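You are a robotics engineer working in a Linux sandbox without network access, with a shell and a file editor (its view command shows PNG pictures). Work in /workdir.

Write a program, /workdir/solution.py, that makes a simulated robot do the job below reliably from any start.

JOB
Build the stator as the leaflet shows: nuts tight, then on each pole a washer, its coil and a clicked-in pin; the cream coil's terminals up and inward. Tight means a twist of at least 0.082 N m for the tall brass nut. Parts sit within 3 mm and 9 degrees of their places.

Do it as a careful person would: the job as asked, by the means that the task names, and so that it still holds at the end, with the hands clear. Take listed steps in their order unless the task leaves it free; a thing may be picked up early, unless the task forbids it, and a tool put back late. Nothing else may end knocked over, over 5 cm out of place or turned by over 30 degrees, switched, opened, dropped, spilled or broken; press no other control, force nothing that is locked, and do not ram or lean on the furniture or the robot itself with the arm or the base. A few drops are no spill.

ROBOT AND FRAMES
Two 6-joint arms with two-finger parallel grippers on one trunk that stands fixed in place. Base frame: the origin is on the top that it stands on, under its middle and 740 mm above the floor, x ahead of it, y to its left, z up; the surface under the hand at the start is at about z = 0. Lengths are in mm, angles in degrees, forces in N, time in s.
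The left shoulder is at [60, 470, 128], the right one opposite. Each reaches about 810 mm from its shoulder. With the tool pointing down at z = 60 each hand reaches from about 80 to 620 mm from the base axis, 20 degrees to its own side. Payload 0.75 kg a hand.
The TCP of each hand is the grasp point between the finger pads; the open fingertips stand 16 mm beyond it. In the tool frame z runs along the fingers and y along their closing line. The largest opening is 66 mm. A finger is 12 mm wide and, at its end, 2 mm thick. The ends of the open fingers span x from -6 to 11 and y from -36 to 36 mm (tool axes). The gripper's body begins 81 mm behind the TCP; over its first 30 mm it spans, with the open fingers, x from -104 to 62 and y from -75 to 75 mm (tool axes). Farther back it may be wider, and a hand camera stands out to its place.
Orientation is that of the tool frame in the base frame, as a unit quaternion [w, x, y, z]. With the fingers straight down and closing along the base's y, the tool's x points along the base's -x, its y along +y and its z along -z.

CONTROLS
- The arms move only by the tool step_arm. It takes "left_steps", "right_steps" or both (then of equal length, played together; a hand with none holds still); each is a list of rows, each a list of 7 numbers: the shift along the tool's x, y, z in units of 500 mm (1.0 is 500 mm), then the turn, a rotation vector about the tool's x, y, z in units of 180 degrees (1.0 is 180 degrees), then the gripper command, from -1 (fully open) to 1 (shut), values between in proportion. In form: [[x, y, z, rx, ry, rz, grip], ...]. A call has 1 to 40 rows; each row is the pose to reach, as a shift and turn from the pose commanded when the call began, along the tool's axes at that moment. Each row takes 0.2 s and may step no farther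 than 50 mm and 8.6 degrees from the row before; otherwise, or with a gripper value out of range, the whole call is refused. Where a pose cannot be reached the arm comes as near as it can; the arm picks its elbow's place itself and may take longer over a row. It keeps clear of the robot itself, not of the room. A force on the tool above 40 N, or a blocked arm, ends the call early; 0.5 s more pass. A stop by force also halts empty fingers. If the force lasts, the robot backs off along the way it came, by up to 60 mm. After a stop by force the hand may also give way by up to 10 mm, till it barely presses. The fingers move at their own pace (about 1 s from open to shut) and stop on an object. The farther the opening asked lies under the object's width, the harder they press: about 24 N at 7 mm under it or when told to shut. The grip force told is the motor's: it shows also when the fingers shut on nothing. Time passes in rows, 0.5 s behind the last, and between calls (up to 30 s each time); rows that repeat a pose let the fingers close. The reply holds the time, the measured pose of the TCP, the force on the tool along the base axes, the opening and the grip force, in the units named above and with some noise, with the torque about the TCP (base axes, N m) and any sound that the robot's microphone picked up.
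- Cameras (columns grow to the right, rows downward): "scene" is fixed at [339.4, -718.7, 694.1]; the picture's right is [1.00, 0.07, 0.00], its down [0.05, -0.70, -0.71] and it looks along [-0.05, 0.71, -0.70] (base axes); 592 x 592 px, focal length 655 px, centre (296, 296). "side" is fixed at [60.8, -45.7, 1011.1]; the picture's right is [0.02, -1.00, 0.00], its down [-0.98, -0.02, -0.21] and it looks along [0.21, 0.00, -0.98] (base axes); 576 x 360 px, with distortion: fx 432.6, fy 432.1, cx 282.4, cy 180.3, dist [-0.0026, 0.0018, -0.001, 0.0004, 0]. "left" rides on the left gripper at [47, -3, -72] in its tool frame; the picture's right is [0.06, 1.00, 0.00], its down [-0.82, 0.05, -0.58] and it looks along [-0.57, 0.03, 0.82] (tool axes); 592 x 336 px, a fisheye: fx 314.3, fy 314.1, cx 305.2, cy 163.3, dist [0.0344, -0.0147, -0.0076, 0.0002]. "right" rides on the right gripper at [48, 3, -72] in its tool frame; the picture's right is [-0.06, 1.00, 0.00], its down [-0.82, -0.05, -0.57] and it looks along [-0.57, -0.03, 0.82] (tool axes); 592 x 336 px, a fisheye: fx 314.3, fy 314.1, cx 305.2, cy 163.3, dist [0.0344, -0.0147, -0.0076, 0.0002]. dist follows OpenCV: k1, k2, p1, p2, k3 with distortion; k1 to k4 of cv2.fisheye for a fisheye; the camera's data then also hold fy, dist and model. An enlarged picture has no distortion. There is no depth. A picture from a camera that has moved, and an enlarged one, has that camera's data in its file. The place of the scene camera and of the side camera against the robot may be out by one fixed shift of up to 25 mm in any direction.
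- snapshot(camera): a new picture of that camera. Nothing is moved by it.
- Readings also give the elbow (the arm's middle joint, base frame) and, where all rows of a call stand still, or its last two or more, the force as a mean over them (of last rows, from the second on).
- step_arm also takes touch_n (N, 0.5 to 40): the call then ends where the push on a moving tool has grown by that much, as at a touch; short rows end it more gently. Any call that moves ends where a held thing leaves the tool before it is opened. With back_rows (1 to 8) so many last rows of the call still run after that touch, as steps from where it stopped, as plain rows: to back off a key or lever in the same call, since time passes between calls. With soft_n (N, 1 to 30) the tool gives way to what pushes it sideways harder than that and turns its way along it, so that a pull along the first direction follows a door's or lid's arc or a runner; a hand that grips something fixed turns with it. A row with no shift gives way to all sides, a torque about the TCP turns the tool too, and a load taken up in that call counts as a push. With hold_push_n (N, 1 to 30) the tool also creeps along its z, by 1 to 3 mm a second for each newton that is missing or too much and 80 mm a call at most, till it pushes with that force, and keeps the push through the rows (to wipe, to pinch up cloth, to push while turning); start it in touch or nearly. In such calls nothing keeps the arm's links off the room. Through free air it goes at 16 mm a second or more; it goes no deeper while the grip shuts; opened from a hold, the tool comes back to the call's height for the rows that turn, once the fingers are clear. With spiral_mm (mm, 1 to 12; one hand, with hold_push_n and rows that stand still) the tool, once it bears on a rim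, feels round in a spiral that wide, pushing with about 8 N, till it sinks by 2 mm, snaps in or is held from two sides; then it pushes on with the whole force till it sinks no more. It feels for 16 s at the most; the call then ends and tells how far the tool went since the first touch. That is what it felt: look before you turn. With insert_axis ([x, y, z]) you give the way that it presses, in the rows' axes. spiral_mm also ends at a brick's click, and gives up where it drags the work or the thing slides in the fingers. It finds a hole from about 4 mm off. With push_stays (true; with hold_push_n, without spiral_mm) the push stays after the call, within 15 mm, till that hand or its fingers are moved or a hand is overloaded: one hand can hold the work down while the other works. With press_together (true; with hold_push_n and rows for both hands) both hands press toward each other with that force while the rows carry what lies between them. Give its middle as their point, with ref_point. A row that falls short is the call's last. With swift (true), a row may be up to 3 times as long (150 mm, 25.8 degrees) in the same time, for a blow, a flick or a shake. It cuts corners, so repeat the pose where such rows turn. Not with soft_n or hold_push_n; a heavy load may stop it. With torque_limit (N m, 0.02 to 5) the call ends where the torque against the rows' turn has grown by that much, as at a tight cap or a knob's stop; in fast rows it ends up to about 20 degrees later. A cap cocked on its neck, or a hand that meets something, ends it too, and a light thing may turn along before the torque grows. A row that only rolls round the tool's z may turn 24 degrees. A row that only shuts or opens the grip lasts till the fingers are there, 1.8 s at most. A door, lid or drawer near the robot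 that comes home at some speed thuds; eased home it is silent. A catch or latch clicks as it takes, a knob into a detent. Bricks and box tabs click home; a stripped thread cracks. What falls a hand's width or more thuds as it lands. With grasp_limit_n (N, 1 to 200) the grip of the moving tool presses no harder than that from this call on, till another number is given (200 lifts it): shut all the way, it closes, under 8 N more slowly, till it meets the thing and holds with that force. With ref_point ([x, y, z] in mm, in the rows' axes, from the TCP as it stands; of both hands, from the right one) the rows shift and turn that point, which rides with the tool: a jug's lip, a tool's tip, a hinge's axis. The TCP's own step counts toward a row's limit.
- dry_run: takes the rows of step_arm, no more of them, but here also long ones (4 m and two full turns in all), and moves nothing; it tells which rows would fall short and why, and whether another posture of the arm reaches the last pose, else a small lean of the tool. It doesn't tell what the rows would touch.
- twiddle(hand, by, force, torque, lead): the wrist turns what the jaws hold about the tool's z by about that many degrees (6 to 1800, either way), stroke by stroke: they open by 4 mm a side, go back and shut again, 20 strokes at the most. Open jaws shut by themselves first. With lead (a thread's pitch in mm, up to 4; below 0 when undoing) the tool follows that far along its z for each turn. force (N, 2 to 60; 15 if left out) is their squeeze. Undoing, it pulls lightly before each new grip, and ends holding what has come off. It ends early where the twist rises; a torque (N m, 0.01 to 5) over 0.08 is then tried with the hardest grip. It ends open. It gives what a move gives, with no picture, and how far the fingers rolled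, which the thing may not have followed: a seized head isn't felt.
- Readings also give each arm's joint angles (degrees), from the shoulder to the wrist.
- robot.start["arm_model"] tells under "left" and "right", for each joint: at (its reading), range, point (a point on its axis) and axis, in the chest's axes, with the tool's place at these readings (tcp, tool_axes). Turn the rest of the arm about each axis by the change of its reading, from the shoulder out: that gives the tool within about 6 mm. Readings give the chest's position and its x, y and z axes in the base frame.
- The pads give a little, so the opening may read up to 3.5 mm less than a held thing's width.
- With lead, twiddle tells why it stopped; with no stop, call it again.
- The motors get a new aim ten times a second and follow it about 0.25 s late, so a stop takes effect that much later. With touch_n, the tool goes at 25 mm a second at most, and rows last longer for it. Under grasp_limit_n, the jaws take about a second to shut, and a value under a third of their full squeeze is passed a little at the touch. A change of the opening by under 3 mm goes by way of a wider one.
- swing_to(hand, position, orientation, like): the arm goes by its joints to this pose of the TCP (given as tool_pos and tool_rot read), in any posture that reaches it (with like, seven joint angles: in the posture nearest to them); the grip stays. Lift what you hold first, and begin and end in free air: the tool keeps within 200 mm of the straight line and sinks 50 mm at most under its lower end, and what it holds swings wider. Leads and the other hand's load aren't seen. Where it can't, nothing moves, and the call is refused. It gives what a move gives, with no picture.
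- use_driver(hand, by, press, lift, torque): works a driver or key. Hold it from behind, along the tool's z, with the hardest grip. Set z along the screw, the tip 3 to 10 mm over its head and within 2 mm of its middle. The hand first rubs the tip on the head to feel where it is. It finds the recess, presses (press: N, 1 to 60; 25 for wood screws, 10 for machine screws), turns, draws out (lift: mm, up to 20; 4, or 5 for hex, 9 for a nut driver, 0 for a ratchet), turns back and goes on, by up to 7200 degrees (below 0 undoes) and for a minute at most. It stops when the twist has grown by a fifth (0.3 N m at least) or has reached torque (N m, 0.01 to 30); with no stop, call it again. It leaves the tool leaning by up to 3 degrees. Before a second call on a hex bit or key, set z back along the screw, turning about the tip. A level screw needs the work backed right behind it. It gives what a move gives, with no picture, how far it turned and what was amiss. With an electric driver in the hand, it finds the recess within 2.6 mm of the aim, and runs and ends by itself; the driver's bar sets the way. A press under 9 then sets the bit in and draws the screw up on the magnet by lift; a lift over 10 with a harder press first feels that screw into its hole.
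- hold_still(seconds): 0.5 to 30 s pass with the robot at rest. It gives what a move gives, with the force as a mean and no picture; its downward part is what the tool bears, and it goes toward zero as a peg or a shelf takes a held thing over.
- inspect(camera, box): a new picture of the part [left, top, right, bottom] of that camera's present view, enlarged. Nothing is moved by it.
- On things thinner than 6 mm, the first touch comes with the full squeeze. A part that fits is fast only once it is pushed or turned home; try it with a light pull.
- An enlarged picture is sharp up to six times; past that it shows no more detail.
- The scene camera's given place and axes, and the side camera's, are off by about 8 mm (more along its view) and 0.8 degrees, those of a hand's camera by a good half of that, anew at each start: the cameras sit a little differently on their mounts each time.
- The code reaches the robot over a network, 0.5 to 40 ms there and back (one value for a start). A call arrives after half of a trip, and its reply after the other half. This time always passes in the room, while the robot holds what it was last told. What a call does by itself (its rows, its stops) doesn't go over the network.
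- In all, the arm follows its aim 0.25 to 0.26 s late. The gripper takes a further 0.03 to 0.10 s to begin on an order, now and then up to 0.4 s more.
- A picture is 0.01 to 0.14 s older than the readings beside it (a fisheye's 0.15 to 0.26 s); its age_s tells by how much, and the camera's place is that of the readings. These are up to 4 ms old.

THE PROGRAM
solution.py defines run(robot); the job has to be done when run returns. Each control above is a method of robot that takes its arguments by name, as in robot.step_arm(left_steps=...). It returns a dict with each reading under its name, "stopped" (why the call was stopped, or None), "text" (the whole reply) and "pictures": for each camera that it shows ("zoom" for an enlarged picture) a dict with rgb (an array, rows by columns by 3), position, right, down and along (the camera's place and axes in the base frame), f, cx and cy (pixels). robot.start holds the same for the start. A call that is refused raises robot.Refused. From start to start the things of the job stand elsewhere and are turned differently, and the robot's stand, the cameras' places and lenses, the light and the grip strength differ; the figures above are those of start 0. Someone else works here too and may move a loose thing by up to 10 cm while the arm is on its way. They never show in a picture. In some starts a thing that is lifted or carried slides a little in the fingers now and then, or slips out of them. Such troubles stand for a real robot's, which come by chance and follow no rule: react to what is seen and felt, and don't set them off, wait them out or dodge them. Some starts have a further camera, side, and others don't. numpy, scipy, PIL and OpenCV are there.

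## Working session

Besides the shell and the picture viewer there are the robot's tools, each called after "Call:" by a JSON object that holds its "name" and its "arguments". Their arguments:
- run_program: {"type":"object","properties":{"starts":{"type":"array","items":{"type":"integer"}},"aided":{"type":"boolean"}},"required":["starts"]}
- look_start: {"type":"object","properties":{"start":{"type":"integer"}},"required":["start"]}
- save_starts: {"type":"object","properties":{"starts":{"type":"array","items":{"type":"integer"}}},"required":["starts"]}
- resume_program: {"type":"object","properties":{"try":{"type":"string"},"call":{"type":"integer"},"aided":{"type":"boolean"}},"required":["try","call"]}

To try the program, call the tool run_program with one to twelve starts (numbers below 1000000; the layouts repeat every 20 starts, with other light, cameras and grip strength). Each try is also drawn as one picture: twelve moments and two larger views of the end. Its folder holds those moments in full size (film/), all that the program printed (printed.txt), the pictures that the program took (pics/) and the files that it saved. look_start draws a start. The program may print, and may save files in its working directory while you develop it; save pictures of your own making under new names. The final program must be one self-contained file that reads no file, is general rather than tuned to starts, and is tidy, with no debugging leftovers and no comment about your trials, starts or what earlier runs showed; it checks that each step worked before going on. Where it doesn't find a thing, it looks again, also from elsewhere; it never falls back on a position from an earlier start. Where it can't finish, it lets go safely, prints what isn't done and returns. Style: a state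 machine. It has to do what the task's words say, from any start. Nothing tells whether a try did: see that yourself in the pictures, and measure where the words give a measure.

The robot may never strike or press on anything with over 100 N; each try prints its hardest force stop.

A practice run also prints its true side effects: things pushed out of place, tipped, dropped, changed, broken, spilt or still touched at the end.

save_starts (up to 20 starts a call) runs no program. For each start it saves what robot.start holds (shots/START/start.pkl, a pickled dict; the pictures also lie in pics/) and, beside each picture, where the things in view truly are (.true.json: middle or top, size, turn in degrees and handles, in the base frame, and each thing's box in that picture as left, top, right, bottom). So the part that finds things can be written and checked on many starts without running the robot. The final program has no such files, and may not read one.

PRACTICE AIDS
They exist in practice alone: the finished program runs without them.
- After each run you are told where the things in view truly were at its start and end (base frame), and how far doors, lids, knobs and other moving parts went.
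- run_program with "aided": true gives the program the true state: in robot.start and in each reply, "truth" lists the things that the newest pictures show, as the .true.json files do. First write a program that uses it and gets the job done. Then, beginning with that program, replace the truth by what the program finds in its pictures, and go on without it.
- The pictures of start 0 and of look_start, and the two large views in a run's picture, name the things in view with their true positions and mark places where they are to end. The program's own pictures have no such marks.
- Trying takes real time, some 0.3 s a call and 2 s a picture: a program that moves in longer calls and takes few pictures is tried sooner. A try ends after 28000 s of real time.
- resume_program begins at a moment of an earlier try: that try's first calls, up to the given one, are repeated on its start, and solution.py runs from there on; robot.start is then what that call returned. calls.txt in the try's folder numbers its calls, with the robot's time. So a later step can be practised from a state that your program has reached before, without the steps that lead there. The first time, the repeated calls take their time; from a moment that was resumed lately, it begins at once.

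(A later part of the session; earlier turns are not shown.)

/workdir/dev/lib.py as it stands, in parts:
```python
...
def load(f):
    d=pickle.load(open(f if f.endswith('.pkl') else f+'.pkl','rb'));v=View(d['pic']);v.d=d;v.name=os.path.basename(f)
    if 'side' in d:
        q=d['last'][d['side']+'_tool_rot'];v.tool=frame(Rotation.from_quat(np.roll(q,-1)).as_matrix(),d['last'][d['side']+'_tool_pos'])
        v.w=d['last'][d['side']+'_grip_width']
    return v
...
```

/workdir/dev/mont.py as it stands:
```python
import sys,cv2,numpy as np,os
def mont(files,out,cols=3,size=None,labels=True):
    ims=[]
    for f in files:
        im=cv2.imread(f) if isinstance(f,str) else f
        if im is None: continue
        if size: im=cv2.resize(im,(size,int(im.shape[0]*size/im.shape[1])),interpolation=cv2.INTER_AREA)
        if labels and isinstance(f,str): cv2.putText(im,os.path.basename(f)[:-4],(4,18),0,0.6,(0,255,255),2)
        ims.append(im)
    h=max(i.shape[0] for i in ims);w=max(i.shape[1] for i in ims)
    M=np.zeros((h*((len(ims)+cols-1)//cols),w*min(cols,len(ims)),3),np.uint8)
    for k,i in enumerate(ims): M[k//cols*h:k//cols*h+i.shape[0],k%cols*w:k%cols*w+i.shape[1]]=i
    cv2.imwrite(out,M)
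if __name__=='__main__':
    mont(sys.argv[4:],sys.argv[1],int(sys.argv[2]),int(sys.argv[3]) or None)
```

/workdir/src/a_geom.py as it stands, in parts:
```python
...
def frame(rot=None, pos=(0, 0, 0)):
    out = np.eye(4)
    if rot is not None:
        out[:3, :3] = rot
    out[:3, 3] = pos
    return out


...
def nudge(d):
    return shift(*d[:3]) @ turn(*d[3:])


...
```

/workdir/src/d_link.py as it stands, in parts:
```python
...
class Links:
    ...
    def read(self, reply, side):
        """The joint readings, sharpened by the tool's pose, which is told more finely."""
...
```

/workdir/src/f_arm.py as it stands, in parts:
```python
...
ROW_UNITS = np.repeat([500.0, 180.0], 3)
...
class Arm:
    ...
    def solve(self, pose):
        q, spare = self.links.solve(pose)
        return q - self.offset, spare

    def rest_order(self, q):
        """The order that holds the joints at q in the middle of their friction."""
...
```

View /workdir/pics/leaf.png

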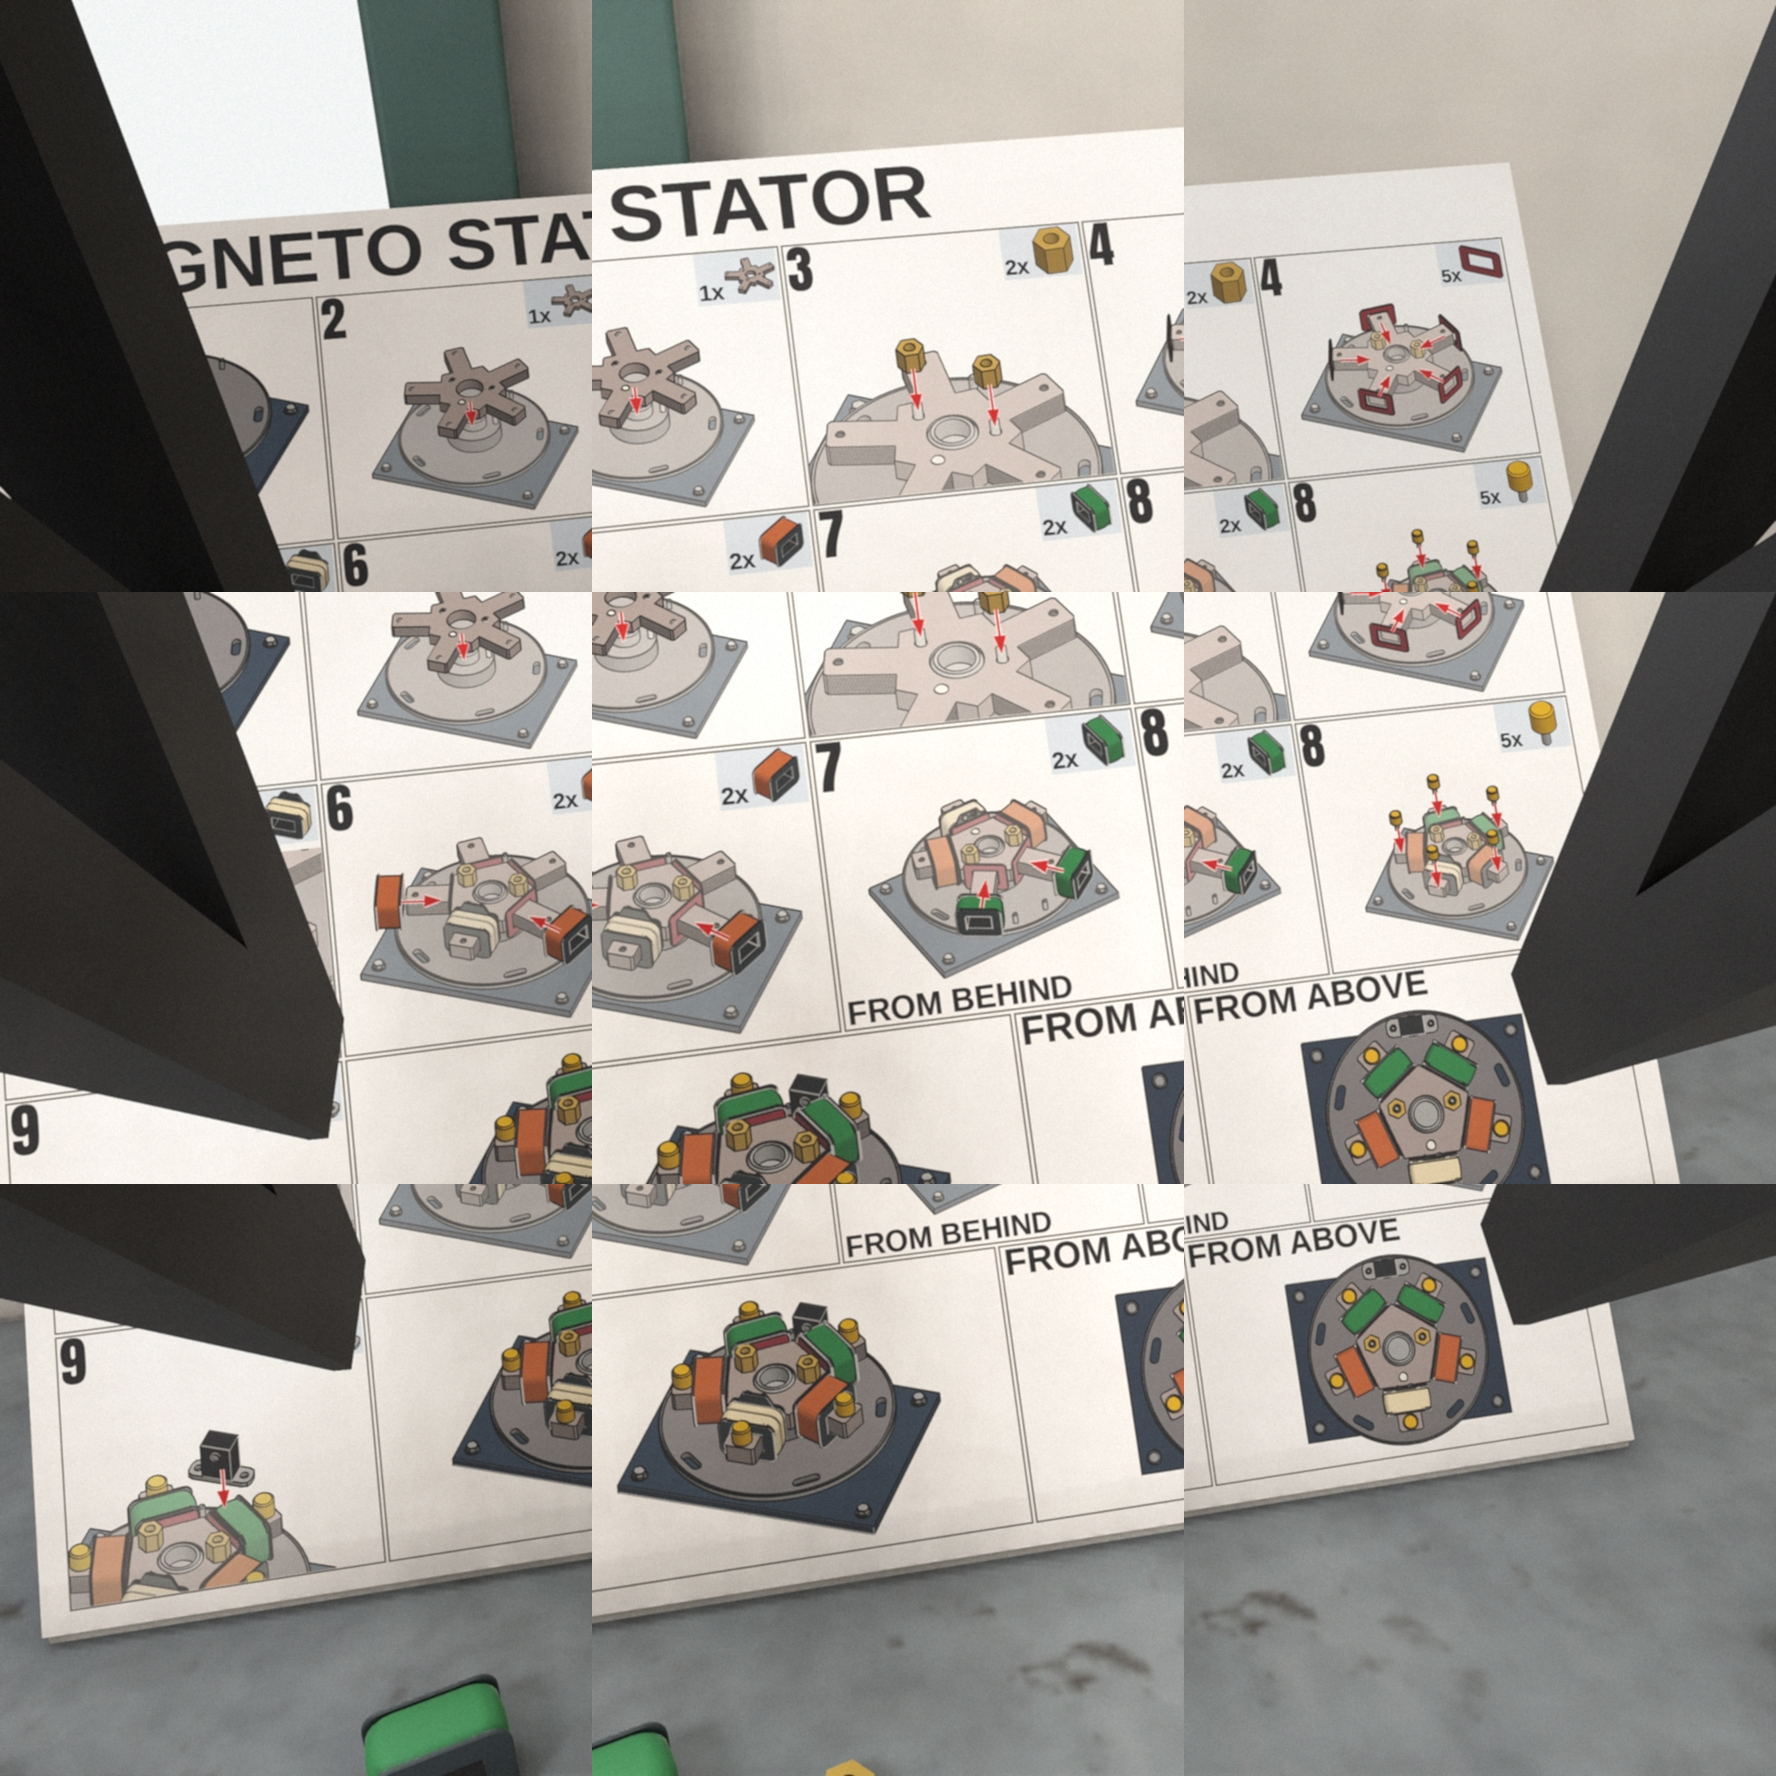

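```bash
cd /workdir; python3 dev/mont.py pics/a.png 4 390 runs/005_start0/{c0,c2,g0,k0,k2,n0,o0,p0,r0,w0,w2,f3}.png; ls runs/003_start0 runs/004_start0 runs/002_start0
```

```text
runs/002_start0:
calls.txt
film
film.png
pics
printed.txt
solution.py
z_coils.png
z_core.png
z_leaf_r.png
z_leaf_scene.png
z_leaf_side.png
z_leaf_side1.png
z_leaf_side2.png
z_pickup.png
z_plate.png
z_rack.png

runs/003_start0:
a.png
b.png
calls.txt
film
film.png
l0.png
l1.png
l2.png
l3.png
l4.png
l5.png
l6.png
l7.png
l8.png
pics
printed.txt
solution.py

runs/004_start0:
calls.txt
film
film.png
pics
printed.txt
s0.pkl
s0.png
s1.pkl
s1.png
s2.pkl
s2.png
solution.py
```

View /workdir/pics/a.png

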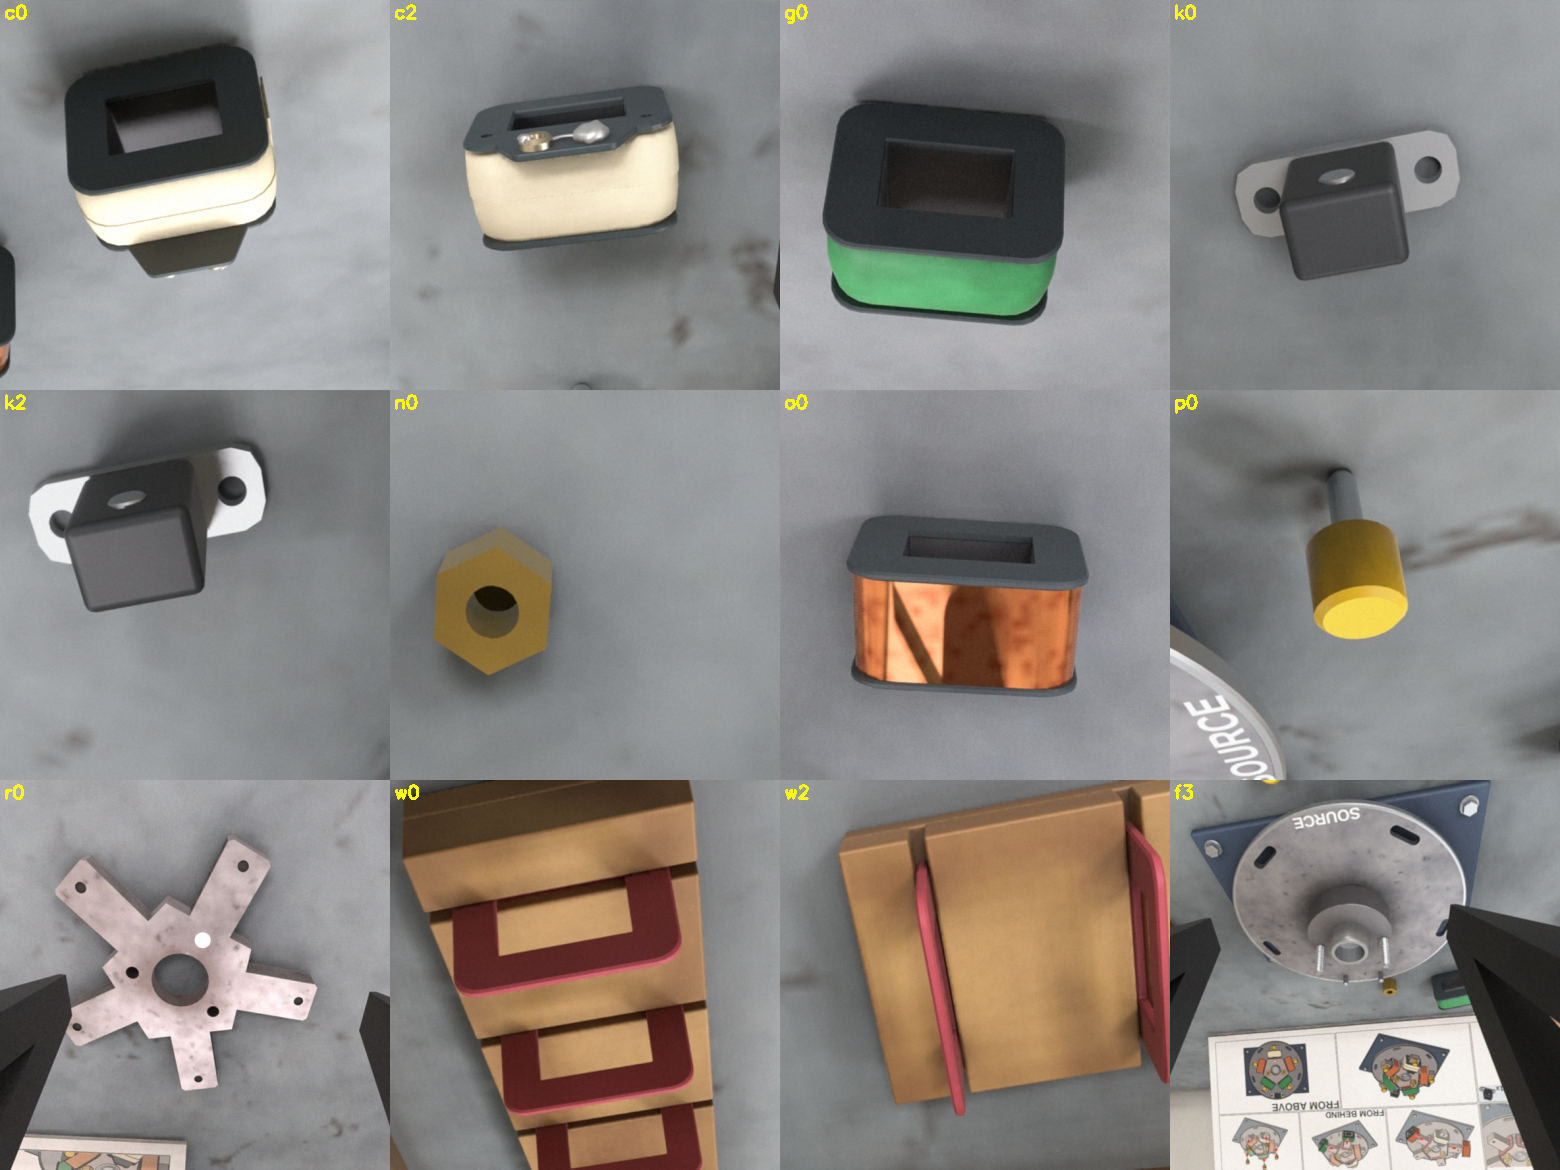

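```bash
cd /workdir; cat dev/t14.py dev/t15.py dev/an_fric.py; cat > dev/t16.py <<'E'
exec(open('/workdir/dev/lib.py').read())
calls=pickle.load(open('/workdir/runs/008_start0/calls.pkl','rb'))
start=pickle.load(open('/workdir/shots/0/start.pkl','rb'))
class R: pass
r=R();r.start=start;A=Arm(r,'right');L=A.links
cmd=None;q=A.q;k=0
for n,name,args,rep in calls:
    if name=='swing_to' and args['hand']=='right':
        cmd=frame(Rotation.from_quat(np.roll(args['orientation'],-1)).as_matrix(),args['position'])
    elif name=='step_arm' and 'right_steps' in args:
        cmd=cmd@nudge(np.array(args['right_steps'][-1][:6])*ROW_UNITS)
    elif name!='hold_still': continue
    q2=L.read(rep,'right');o=L.solve(cmd)[0]
    if n>36 and k<62:
        k+=1;print(n,name[:4],len(args.get('right_steps',[])),'%.1f'%rep['time'],'dq',q2-q,'lead',o-A.rest_order(q2))
    q=q2
E
python3 dev/t16.py
```

```text
exec(open('/workdir/dev/t8.py').read().rsplit("if __name__",1)[0])
out=[]
for s in (0,2,3,5,6,7):
    x,DD,cam=both(s,'s');gx,gy=np.meshgrid(np.arange(750,-50,-1.5),np.arange(500,-600,-1.5),indexing='ij');P=np.stack([gx,gy,0*gx],-1)
    ims=[]
    for k,(K,X,D) in enumerate(DD):
        for f in sorted(glob.glob(f'runs/007_start{s}/{"rl"[k]}[0-9][0-9].pkl')):
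            v=load(f);darkmask(v);T=K.tool(v.d['q']+x[12*k:12*k+6])@X@nudge(x[12*k+6:12*k+12])
            c=carry(inv(T),P);u=v.project(c);ok=v.shows(u)&(c[...,2]>0)
            im=cv2.remap(v.rgb,u.astype(np.float32),None,cv2.INTER_LINEAR).astype(np.float32);im[~ok]=np.nan;ims.append(im)
    import warnings;warnings.simplefilter('ignore')
    im=np.nan_to_num(np.nanmedian(ims,0)).astype(np.uint8)[:,:,::-1].copy()
    for a in range(0,800,100):cv2.line(im,(0,int((750-a)/1.5)),(12,int((750-a)/1.5)),(0,255,255));cv2.putText(im,str(a),(14,int((750-a)/1.5)+4),0,.4,(0,255,255))
    for a in range(-500,500,100):cv2.putText(im,'|%d'%a,(int((500-a)/1.5)-1,528),0,.4,(0,255,255))
    out.append(im)
mont(out,'pics/a.png',2)
exec(open('/workdir/dev/lib.py').read())
from scipy.optimize import least_squares
v=View(pickle.load(open('shots/6/start.pkl','rb'))['pictures']['scene'])
px=np.array([[244,231],[411,324],[300,69],[494,158]])
def pts(x):
    T=shift(x[0],x[1])@turn(z=x[2])@turn(y=x[3]);return carry(T,[[0,217.5,0],[0,-217.5,0],[0,217.5,x[4]],[0,-217.5,x[4]]])
r=least_squares(lambda x:np.r_[(v.project(carry(inv(nudge(x[5:])@v.pose),pts(x)))-px).ravel(),x[5:]/[15,15,15,.8,.8,.8]],np.r_[420,70,0,25,330,np.zeros(6)]);print(r.x,r.fun)
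v=View(pickle.load(open('shots/5/start.pkl','rb'))['pictures']['scene']);im=v.rgb[:,:,::-1].copy()
for c,rad,z in((0,48,0),(0,48,40),(0,36,75),(0,30,105),(-40,20,200),(-80,20,300)):
    cv2.polylines(im,[v.project(carry(inv(v.pose),np.c_[circle(rad,c),np.full(32,z)])).astype(int)],True,(0,255,0))
cv2.imwrite('pics/a.png',cv2.resize(im[60:340,0:220],None,fx=2,fy=2))
exec(open('dev/exp_base.py').read());exec(open('dev/kin0.py').read())
import sys
def refine(K,l,side='right'):
    q=np.array(l[side+'_joint angles'])[K.IDX];p,R,J=K.fk(q,True)
    e=np.r_[np.array(l[side+'_tool_pos'])-p,np.degrees(Rot.from_matrix(q2R(l[side+'_tool_rot'])@R.T).as_rotvec())]
    W=np.r_[[1/.1]*3,[1/.05]*3]
    A=J*W[:,None];d=np.linalg.solve(A.T@A+np.eye(6)/.03**2,A.T@(e*W))
    return q+d,e
H=300;img=np.full((H*4,1800,3),255,np.uint8)
for si,s in enumerate((0,1,4,10)):
    st=pickle.load(open(f'runs/006_start{s}/start.pkl','rb'));K=Kin(st,'right')
    log=pickle.load(open(f'runs/006_start{s}/log.pkl','rb'))
    Q=np.array([refine(K,l)[0] for t,c,l in log]);E=np.array([refine(K,l)[1] for t,c,l in log]);C=np.array([c for t,c,l in log]);T=np.array([t for t,c,l in log])
    print(s,'fk err',E.mean(0),E.std(0))
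    for t in('uni1','uni-1','dith1','dith2'):
        m=T==t;P=np.array([np.array(l['right_tool_pos'])-K.fk(c)[0] for tt,c,l in log if tt==t])
        print('  ',t,(Q-C)[m].mean(0),(Q-C)[m].std(0),'xyz',P.mean(0),P.std(0))
    for j in range(6):
        x=(C[:44,j]-C[0,j]);y=Q[:44,j]-C[0,j];x0=x.mean()
        pts=np.c_[150+300*j+(x-x0)*45,si*H+150-(y-x0)*45].astype(int)
        cv2.line(img,(300*j,si*H+300),(300*j+300,si*H),(200,200,200))
        cv2.polylines(img,[pts],False,(255,0,0))
        for p in pts:cv2.circle(img,tuple(p),2,(0,0,255))
cv2.imwrite('pics/a.png',img)
37 step 3 93.5 dq [ 0.    0.   -0.03 -0.06 -0.72  0.21] lead [-0.   -0.    0.03  0.14  0.1   0.15]
38 step 3 94.6 dq [ 0.03 -0.02 -0.02 -0.01  0.9  -0.03] lead [-0.03  0.02  0.02  0.09  0.11 -0.05]
39 step 3 95.7 dq [-0.02 -0.01 -0.    0.02 -0.69 -0.06] lead [ 0.02  0.01  0.    0.06 -0.01 -0.01]
40 step 3 96.9 dq [ 0.03 -0.02  0.02  0.07  0.52 -0.12] lead [-0.03  0.02 -0.02  0.01  0.22  0.05]
41 step 3 98.0 dq [ 0.02  0.02 -0.02 -0.39 -0.24  0.3 ] lead [-0.02 -0.02  0.02  0.13 -0.2   0.07]
42 step 3 99.1 dq [ 0.02 -0.01 -0.01  0.42  0.11 -0.01] lead [-0.02  0.01  0.01  0.31 -0.1  -0.14]
43 step 1 99.9 dq [ 0.01 -0.01 -0.01  0.    0.   -0.  ] lead [-0.01  0.01  0.01  0.11  0.02 -0.15]
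44 hold 0 103.4 dq [-0.02 -0.05  0.02  0.06 -0.03 -0.01] lead [ 0.01  0.06 -0.    0.05  0.05 -0.14]
45 step 14 106.7 dq [ -3.6   12.32 -21.39  13.86  13.5  -70.58] lead [ 0.02  0.54 -0.2   0.06 -0.21 -0.07]
46 step 3 107.9 dq [ 0.01 -0.03 -0.    0.28 -0.39 -0.01] lead [-0.01  0.03  0.    0.1  -0.12  0.01]
47 step 3 109.0 dq [ 0.    0.12 -0.09 -0.27 -0.08 -0.39] lead [-0.    1.11  0.09 -0.16  0.18  0.11]
48 step 3 110.1 dq [-0.02  0.16 -0.03  0.1   0.38  0.89] lead [ 0.02  1.01  0.03  0.27  0.2  -0.04]
49 step 3 111.3 dq [ 0.02 -0.06 -0.27  0.39  0.02 -0.99] lead [-0.02 -0.04  0.27 -0.05 -0.38 -0.03]
50 step 3 112.4 dq [-0.    0.   -0.02 -0.52 -0.04  0.28] lead [ 0.   -0.1   0.67 -0.28 -0.12  0.5 ]
51 step 3 113.5 dq [-0.02  0.01  0.61  0.32 -0.29  0.31] lead [ 0.02 -0.1   0.28 -0.02  0.13  0.3 ]
52 step 3 114.7 dq [ 0.   -0.08 -0.33 -0.11 -0.03 -0.4 ] lead [-0.   -1.25 -0.44 -0.11  0.12 -0.01]
53 step 3 115.8 dq [-0.02 -0.03 -0.04 -0.18  0.08  0.22] lead [ 0.02 -0.12  0.05 -0.04  0.32  0.4 ]
54 step 3 116.9 dq [ 0.01 -0.02 -0.01 -0.01  0.01  0.08] lead [-0.01 -0.13  0.02  0.23  0.57  0.1 ]
55 step 3 118.0 dq [-0.03  0.01  0.01  0.21  0.69 -0.07] lead [ 0.03  1.05  0.    0.26  0.11 -0.08]
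56 step 1 118.8 dq [ 0.01 -0.01 -0.01 -0.03  0.09  0.  ] lead [-0.01 -0.05  0.02  0.08 -0.2   0.14]
57 hold 0 122.3 dq [-0.04 -0.   -0.18  0.04  0.12 -0.01] lead [ 0.04 -0.04  0.2   0.04 -0.32  0.15]
58 step 9 124.7 dq [ -1.06  -9.42   9.48   8.16  -8.81 -26.13] lead [-0.01 -0.32 -0.06 -0.06  0.18  0.04]
59 step 7 126.6 dq [ 0.01  1.58  5.15  0.53 -6.72 -1.26] lead [ 0.07  0.48  0.17 -0.13  0.12  0.1 ]
60 step 3 127.7 dq [-0.02 -0.    0.02 -0.04  0.4  -0.04] lead [ 0.02  0.   -0.02  0.04  0.05  0.04]
61 step 3 128.8 dq [ 0.02 -0.01 -0.07 -0.   -0.35  0.  ] lead [-0.02  0.01  0.07  0.   -0.21 -0.  ]
62 step 3 130.0 dq [ 0.01  0.02 -0.01 -0.17  0.15  0.02] lead [-0.01 -0.02  0.01  0.17  0.37 -0.02]
63 step 3 131.1 dq [ 0.02 -0.05  0.05  0.3   0.13  0.21] lead [-0.02  0.05 -0.05 -0.02  0.37  0.15]
64 step 3 132.2 dq [-0.    0.01 -0.04 -0.57  0.3  -0.  ] lead [ 0.   -0.01  0.04 -0.11 -0.15 -0.07]
65 step 3 133.4 dq [ 0.   -0.02 -0.    0.28 -0.22  0.01] lead [-0.    0.02  0.    0.3  -0.13 -0.08]
66 step 3 134.5 dq [ 0.01  0.02 -0.07  0.    0.02  0.  ] lead [-0.01 -0.02  0.07  0.3  -0.21 -0.07]
67 step 3 135.6 dq [ 0.    0.02  0.02 -0.01 -0.13 -0.02] lead [-0.    1.21 -0.02  0.11  0.15 -0.04]
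68 step 3 136.8 dq [ 0.01  0.15  0.04  0.01 -0.09 -0.  ] lead [-0.01  1.16 -0.04  0.1   0.1  -0.07]
69 step 3 137.9 dq [ 0.   -0.   -0.01  0.   -0.    0.  ] lead [-0.    0.06  0.01  0.1   0.01  0.18]
70 step 1 138.6 dq [0. 0. 0. 0. 0. 0.] lead [-0.    0.06  0.    0.1   0.01 -0.04]
71 hold 0 142.2 dq [-0.02 -0.01 -0.06 -0.    0.02  0.02] lead [ 0.02  0.07  0.06  0.1  -0.01 -0.06]
72 step 7 144.2 dq [-5.86 -6.43  9.55 -2.28 -1.7   4.2 ] lead [ 0.15 -0.45  0.36 -0.09 -0.04  0.19]
73 step 3 145.3 dq [ 0.03 -0.   -0.06  0.67  0.42 -0.62] lead [-0.03  0.    0.06  0.01  0.17  0.13]
74 step 3 146.4 dq [-0.01  0.45 -0.03 -0.42  0.16  0.39] lead [ 0.01  0.79  0.03 -0.21 -0.21  0.5 ]
75 step 3 147.6 dq [-0.01 -0.61 -0.07  0.02 -0.17  0.41] lead [ 0.01 -1.09  0.07  0.37 -0.24 -0.13]
76 step 3 148.7 dq [ 0.01  0.77 -0.07  0.58  0.37 -0.11] lead [-0.01  0.7   0.07 -0.01 -0.05 -0.24]
77 step 3 149.8 dq [ 0.12 -0.61 -0.21 -0.89 -0.16 -0.1 ] lead [-0.12 -1.26  0.21  0.06 -0.48 -0.44]
78 step 3 151.0 dq [ 0.01  0.63 -0.24  0.61  0.57  0.01] lead [-0.01  0.65  0.24 -0.02 -0.35  0.05]
79 step 3 152.1 dq [ 0.02 -0.44 -0.49 -0.79 -0.28 -0.02] lead [-0.02 -1.25  0.5  -0.15 -0.28  0.16]
80 step 3 153.2 dq [-0.01 -0.03  0.39  0.49 -0.72  0.19] lead [ 0.01 -0.12  1.05  0.01 -0.43  0.09]
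81 step 3 154.4 dq [-0.03 -0.01  0.85 -0.21 -0.07 -0.38] lead [ 0.03 -0.15  0.97 -0.37 -0.14 -0.05]
82 step 3 155.5 dq [-0.01 -0.03  0.16  0.08 -0.31  0.27] lead [ 0.01 -0.13  0.36  0.08  0.1   0.3 ]
83 step 1 156.2 dq [-0.12 -0.01  0.03  0.03  0.01  0.01] lead [ 0.12 -0.15  0.49 -0.15 -0.22  0.07]
84 hold 0 159.8 dq [-0.03 -0.02  0.09  0.04 -0.02  0.03] lead [ 0.16 -0.13  0.4  -0.18 -0.2   0.04]
85 step 12 162.7 dq [  6.63   5.74 -17.69 -10.85  14.39  57.09] lead [ 0.12  0.34  0.08 -0.04 -0.13  0.08]
86 step 8 164.8 dq [ 0.05  1.26  5.67 -0.1  -7.1   0.41] lead [ 0.02  0.4   0.38 -0.04 -0.13  0.1 ]
87 step 3 166.0 dq [-0.02 -0.04  0.43  0.01 -0.03 -0.1 ] lead [ 0.02  0.03  0.16 -0.01  0.03  0.1 ]
88 step 3 167.1 dq [ 0.04 -0.43  0.07 -0.09 -0.5  -0.02] lead [-0.04 -0.81 -0.35  0.09 -0.01  0.36]
89 step 3 168.2 dq [-0.02  0.2   0.   -0.    0.23  0.31] lead [ 0.02  1.45 -0.29  0.    0.33  0.25]
90 step 3 169.4 dq [-0.03  0.18  0.03 -0.01 -0.09 -0.  ] lead [ 0.03  1.32 -0.32  0.01  0.2   0.03]
91 step 3 170.5 dq [-0.17 -0.02 -0.01  0.3  -0.01 -0.21] lead [ 0.17 -1.01 -0.28  0.05  0.11  0.23]
92 step 3 171.6 dq [ 0.02 -0.19 -0.02 -0.02 -0.01 -0.29] lead [-0.02 -0.95 -0.27  0.35  0.12 -0.18]
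93 step 3 172.8 dq [-0.03 -0.01 -0.03  0.41 -0.22 -0.03] lead [ 0.03  0.16 -0.26  0.21  0.33 -0.16]
94 step 3 173.9 dq [ 0.   -0.01 -0.02 -0.01  0.27  0.02] lead [-0.    0.16 -0.27  0.02  0.33 -0.27]
95 step 3 175.0 dq [-0.    0.17 -0.04  0.02  0.05 -0.39] lead [ 0.    1.19 -0.24 -0.01  0.06  0.03]
96 step 1 175.8 dq [-0.   -0.    0.    0.07  0.   -0.01] lead [ 0.    0.1  -0.29 -0.06  0.11  0.25]
97 hold 0 179.3 dq [-0.01 -0.01 -0.16  0.    0.11 -0.  ] lead [ 0.01  0.11 -0.13 -0.07 -0.    0.26]
98 step 13 182.4 dq [  2.05  -8.73  13.53   4.53  -1.81 -39.99] lead [ 0.12 -0.54  0.33  0.01  0.01  0.18]
```

```bash
cd /workdir; python3 dev/an_fric.py; sed -n 60,121p dev/exp_fric.py; head -60 runs/008_start0/calls.txt | tail -22 | cut -c1-250
```

```text
0 fk err [ 0.04  0.02 -0.06  0.01  0.01  0.01] [0.24 0.23 0.29 0.06 0.06 0.05]
   uni1 [-0.09  2.24 -0.07 -0.22 -0.22 -0.23] [0.06 0.06 0.12 0.15 0.14 0.11] xyz [  2.11   0.52 -18.31] [0.38 0.31 0.57]
   uni-1 [0.06 0.2  0.91 0.28 0.2  0.11] [0.09 0.09 0.15 0.16 0.08 0.15] xyz [-3.75 -3.13 -7.33] [0.14 0.74 0.29]
   dith1 [ 0.01  1.15  0.32  0.09 -0.02 -0.01] [0.03 0.29 0.07 0.1  0.18 0.12] xyz [ -0.85  -0.6  -11.56] [0.29 0.55 2.47]
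   dith2 [-0.    1.28  0.23  0.01  0.05  0.02] [0.08 0.16 0.12 0.1  0.13 0.12] xyz [ -0.45  -0.7  -12.15] [0.72 0.43 1.53]
1 fk err [ 0.15  0.22 -0.15 -0.    0.   -0.02] [0.28 0.22 0.34 0.06 0.06 0.06]
   uni1 [-0.14  2.44 -0.06 -0.08 -0.2  -0.26] [0.06 0.16 0.21 0.07 0.17 0.08] xyz [  2.04   0.52 -20.04] [0.55 0.35 1.28]
   uni-1 [0.13 0.24 0.72 0.19 0.4  0.23] [0.02 0.05 0.07 0.11 0.13 0.06] xyz [-3.87 -2.66 -6.68] [0.54 0.2  0.59]
   dith1 [0.02 1.07 0.58 0.01 0.03 0.02] [0.03 0.33 0.22 0.11 0.19 0.08] xyz [ -1.47  -1.74 -12.52] [0.44 1.04 2.8 ]
   dith2 [0.02 1.21 0.43 0.08 0.09 0.04] [0.07 0.15 0.07 0.07 0.15 0.04] xyz [ -1.36  -1.24 -12.85] [0.5  0.55 1.36]
4 fk err [-0.11 -0.08  0.19 -0.   -0.    0.01] [0.26 0.23 0.31 0.07 0.05 0.05]
   uni1 [-0.1   2.67 -0.22 -0.17 -0.17 -0.19] [0.08 0.1  0.17 0.14 0.13 0.12] xyz [  2.31   0.94 -21.01] [0.36 0.85 0.63]
   uni-1 [0.11 0.16 0.85 0.24 0.24 0.12] [0.14 0.12 0.19 0.21 0.16 0.22] xyz [-3.93 -2.9  -6.56] [0.74 0.62 0.34]
   dith1 [0.05 1.25 0.28 0.03 0.06 0.01] [0.04 0.29 0.15 0.11 0.11 0.12] xyz [ -1.09  -0.64 -12.19] [0.39 0.64 2.89]
   dith2 [0.06 1.35 0.38 0.03 0.   0.04] [0.16 0.08 0.23 0.14 0.05 0.27] xyz [ -1.25  -0.87 -13.64] [1.13 1.01 1.28]
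10 fk err [ 0.07 -0.07  0.22 -0.   -0.   -0.01] [0.22 0.22 0.31 0.06 0.07 0.06]
   uni1 [-0.15  2.33 -0.14 -0.12 -0.29 -0.25] [0.11 0.14 0.17 0.09 0.21 0.17] xyz [  2.54   0.85 -18.59] [0.74 0.69 0.81]
   uni-1 [0.13 0.27 0.86 0.16 0.36 0.24] [0.14 0.15 0.22 0.12 0.19 0.17] xyz [-4.08 -3.18 -7.68] [0.99 0.85 0.78]
   dith1 [-0.01  1.25  0.23  0.04  0.12 -0.06] [0.09 0.27 0.25 0.15 0.16 0.16] xyz [ -0.67  -0.87 -11.94] [0.72 0.74 2.47]
   dith2 [ 0.05  1.02  0.28 -0.01  0.11 -0.  ] [0.08 0.09 0.32 0.07 0.15 0.16] xyz [ -1.03  -0.89 -10.29] [0.54 1.3  1.22]
            p1,R1,J=s.fk(q,True)
            e=np.r_[p-p1,np.degrees(cv2.Rodrigues(R@R1.T)[0].ravel())]
            if np.abs(e).max()<1e-3:break
            d=np.linalg.solve(J.T@J+1e-4*np.eye(6),J.T@e)
            q+=d*min(1,10/np.abs(d).max())
        return q
def yawR(a,tilt=0,lean=0): return rv([0,0,a])@DOWN@rv([0,tilt,0])@rv([lean,0,0])
def proj(p,X):
    v=(np.array(X,float)-p['position'])@np.array([p['right'],p['down'],p['along']]).T
    if p.get('model')=='fisheye':
        r=np.hypot(v[0],v[1]);th=np.arctan2(r,v[2]);k=p['dist'];td=th*(1+k[0]*th**2+k[1]*th**4+k[2]*th**6+k[3]*th**8)
        return np.array([p['cx']+p['f']*td*v[0]/r,p['cy']+p['fy']*td*v[1]/r])
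    return np.array([p['cx']+p['f']*v[0]/v[2],p['cy']+p['f']*v[1]/v[2]])
def zoomat(robot,arm,name,X,rad):
    c=dict(robot.start['pictures'][arm.side]);p0=np.array(robot.start[arm.side+'_tool_pos']);R0=q2R(robot.start[arm.side+'_tool_rot'])
    p,R=arm.pose();M=R@R0.T
    c['position']=p+M@(c['position']-p0)
    for k in('right','down','along'):c[k]=M@c[k]
    u=proj(c,X);h=min(168,max(50,c['f']*rad/np.linalg.norm(np.array(X)-c['position'])))
    u=np.clip(u,[h,h],[592-h,336-h])
    return pic(robot,arm,name,[int(u[0]-h),int(u[1]-h),int(u[0]+h),int(u[1]+h)])
def view(arm,X,yaw,tilt,d,off=20):
    R=yawR(yaw,tilt);a=np.radians(off)
    arm.swing(np.array(X)-R@(np.array([48,0,-72])+d*np.array([-np.sin(a),0,np.cos(a)]))+[0,0,6],R)
def run(robot):
    t0=time.time()
    L=Arm(robot,'left');A=Arm(robot,'right');K=Kin(robot.start,'right')
    pickle.dump({k:v for k,v in robot.start.items()},open('start.pkl','wb'))
    L.swing([250,330,250],DOWN)
    A.swing([330,-70,150],yawR(55,-15))
    q0=K.ik(A.p,A.R,np.array(A.last['right_joint angles'])[K.IDX]);log=[]
    def jgo(qs,tag,g=-1):
        P=[K.fk(q) for q in qs]
        A.last=robot.step_arm(right_steps=[A.row(p,R,g) for p,R in P]);A.p,A.R=P[-1]
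        log.append((tag,qs[-1],{k:v for k,v in A.last.items() if k not in('pictures','truth')}))
    def hold(tag):
        A.last=robot.hold_still(seconds=2);log.append((tag,log[-1][1],{k:v for k,v in A.last.items() if k not in('pictures','truth')}))
    S=np.array([1,-1,1,1,1,1.])
    box=[137,0,473,336]
    q=q0.copy()
    for d,n in((1,16),(-1,24)):
        for i in range(n):
            q=q+d*0.2*S;jgo([q],'ramp')
        pic(robot,A,'ramp%d'%(d+1),box)
        hold('hold');hold('hold')
    rng=np.random.default_rng(1)
    for sg in(1,-1):
      for k in range(6):
        dq=rng.uniform(-.3,.3,6);b=sg*S*np.array([1.2,2.5,2.5,3,3,3])
        jgo([q0+dq-b]*2+[q0+dq-b*f for f in(.6,.3,.15,0)],'uni%d'%sg)
        if k<2: pic(robot,A,'uni%d_%d'%(sg+1,k),box)
    for k in range(8):
        dq=rng.uniform(-.5,.5,6);b=S*np.array([.6,1.6,1.6,1.6,1.6,1.6])
        jgo([q0+dq+b*(-1)**i*(1-i/11) for i in range(12)],'dith1')
        if k<2: pic(robot,A,'dith%d'%k,box)
    for k in range(6):
        dq=rng.uniform(-.5,.5,6);b=S*np.array([.6,1.6,1.6,1.6,1.6,1.6])
        jgo([q0+dq+b*(-1)**(i//2)*(1-i//2/9) for i in range(20)],'dith2')
    for k,g in enumerate((-0.5,0,0.5,1)):
        jgo([q0]*5,'g',g);pic(robot,A,'fing%d'%k,box)
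    pickle.dump(log,open('log.pkl','wb'))
    print(t0%1e5,time.time()-t0)
39 95.7 s step_arm
40 96.9 s step_arm
41 98.0 s step_arm
42 99.1 s step_arm
43 99.9 s step_arm
44 103.4 s hold_still
45 106.7 s step_arm
46 107.9 s step_arm
47 109.0 s step_arm
48 110.1 s step_arm
49 111.3 s step_arm
50 112.4 s step_arm
51 113.5 s step_arm
52 114.7 s step_arm
53 115.8 s step_arm
54 116.9 s step_arm
55 118.0 s step_arm
56 118.8 s step_arm
57 122.3 s hold_still
58 124.7 s step_arm
59 126.6 s step_arm
60 127.7 s step_arm
```

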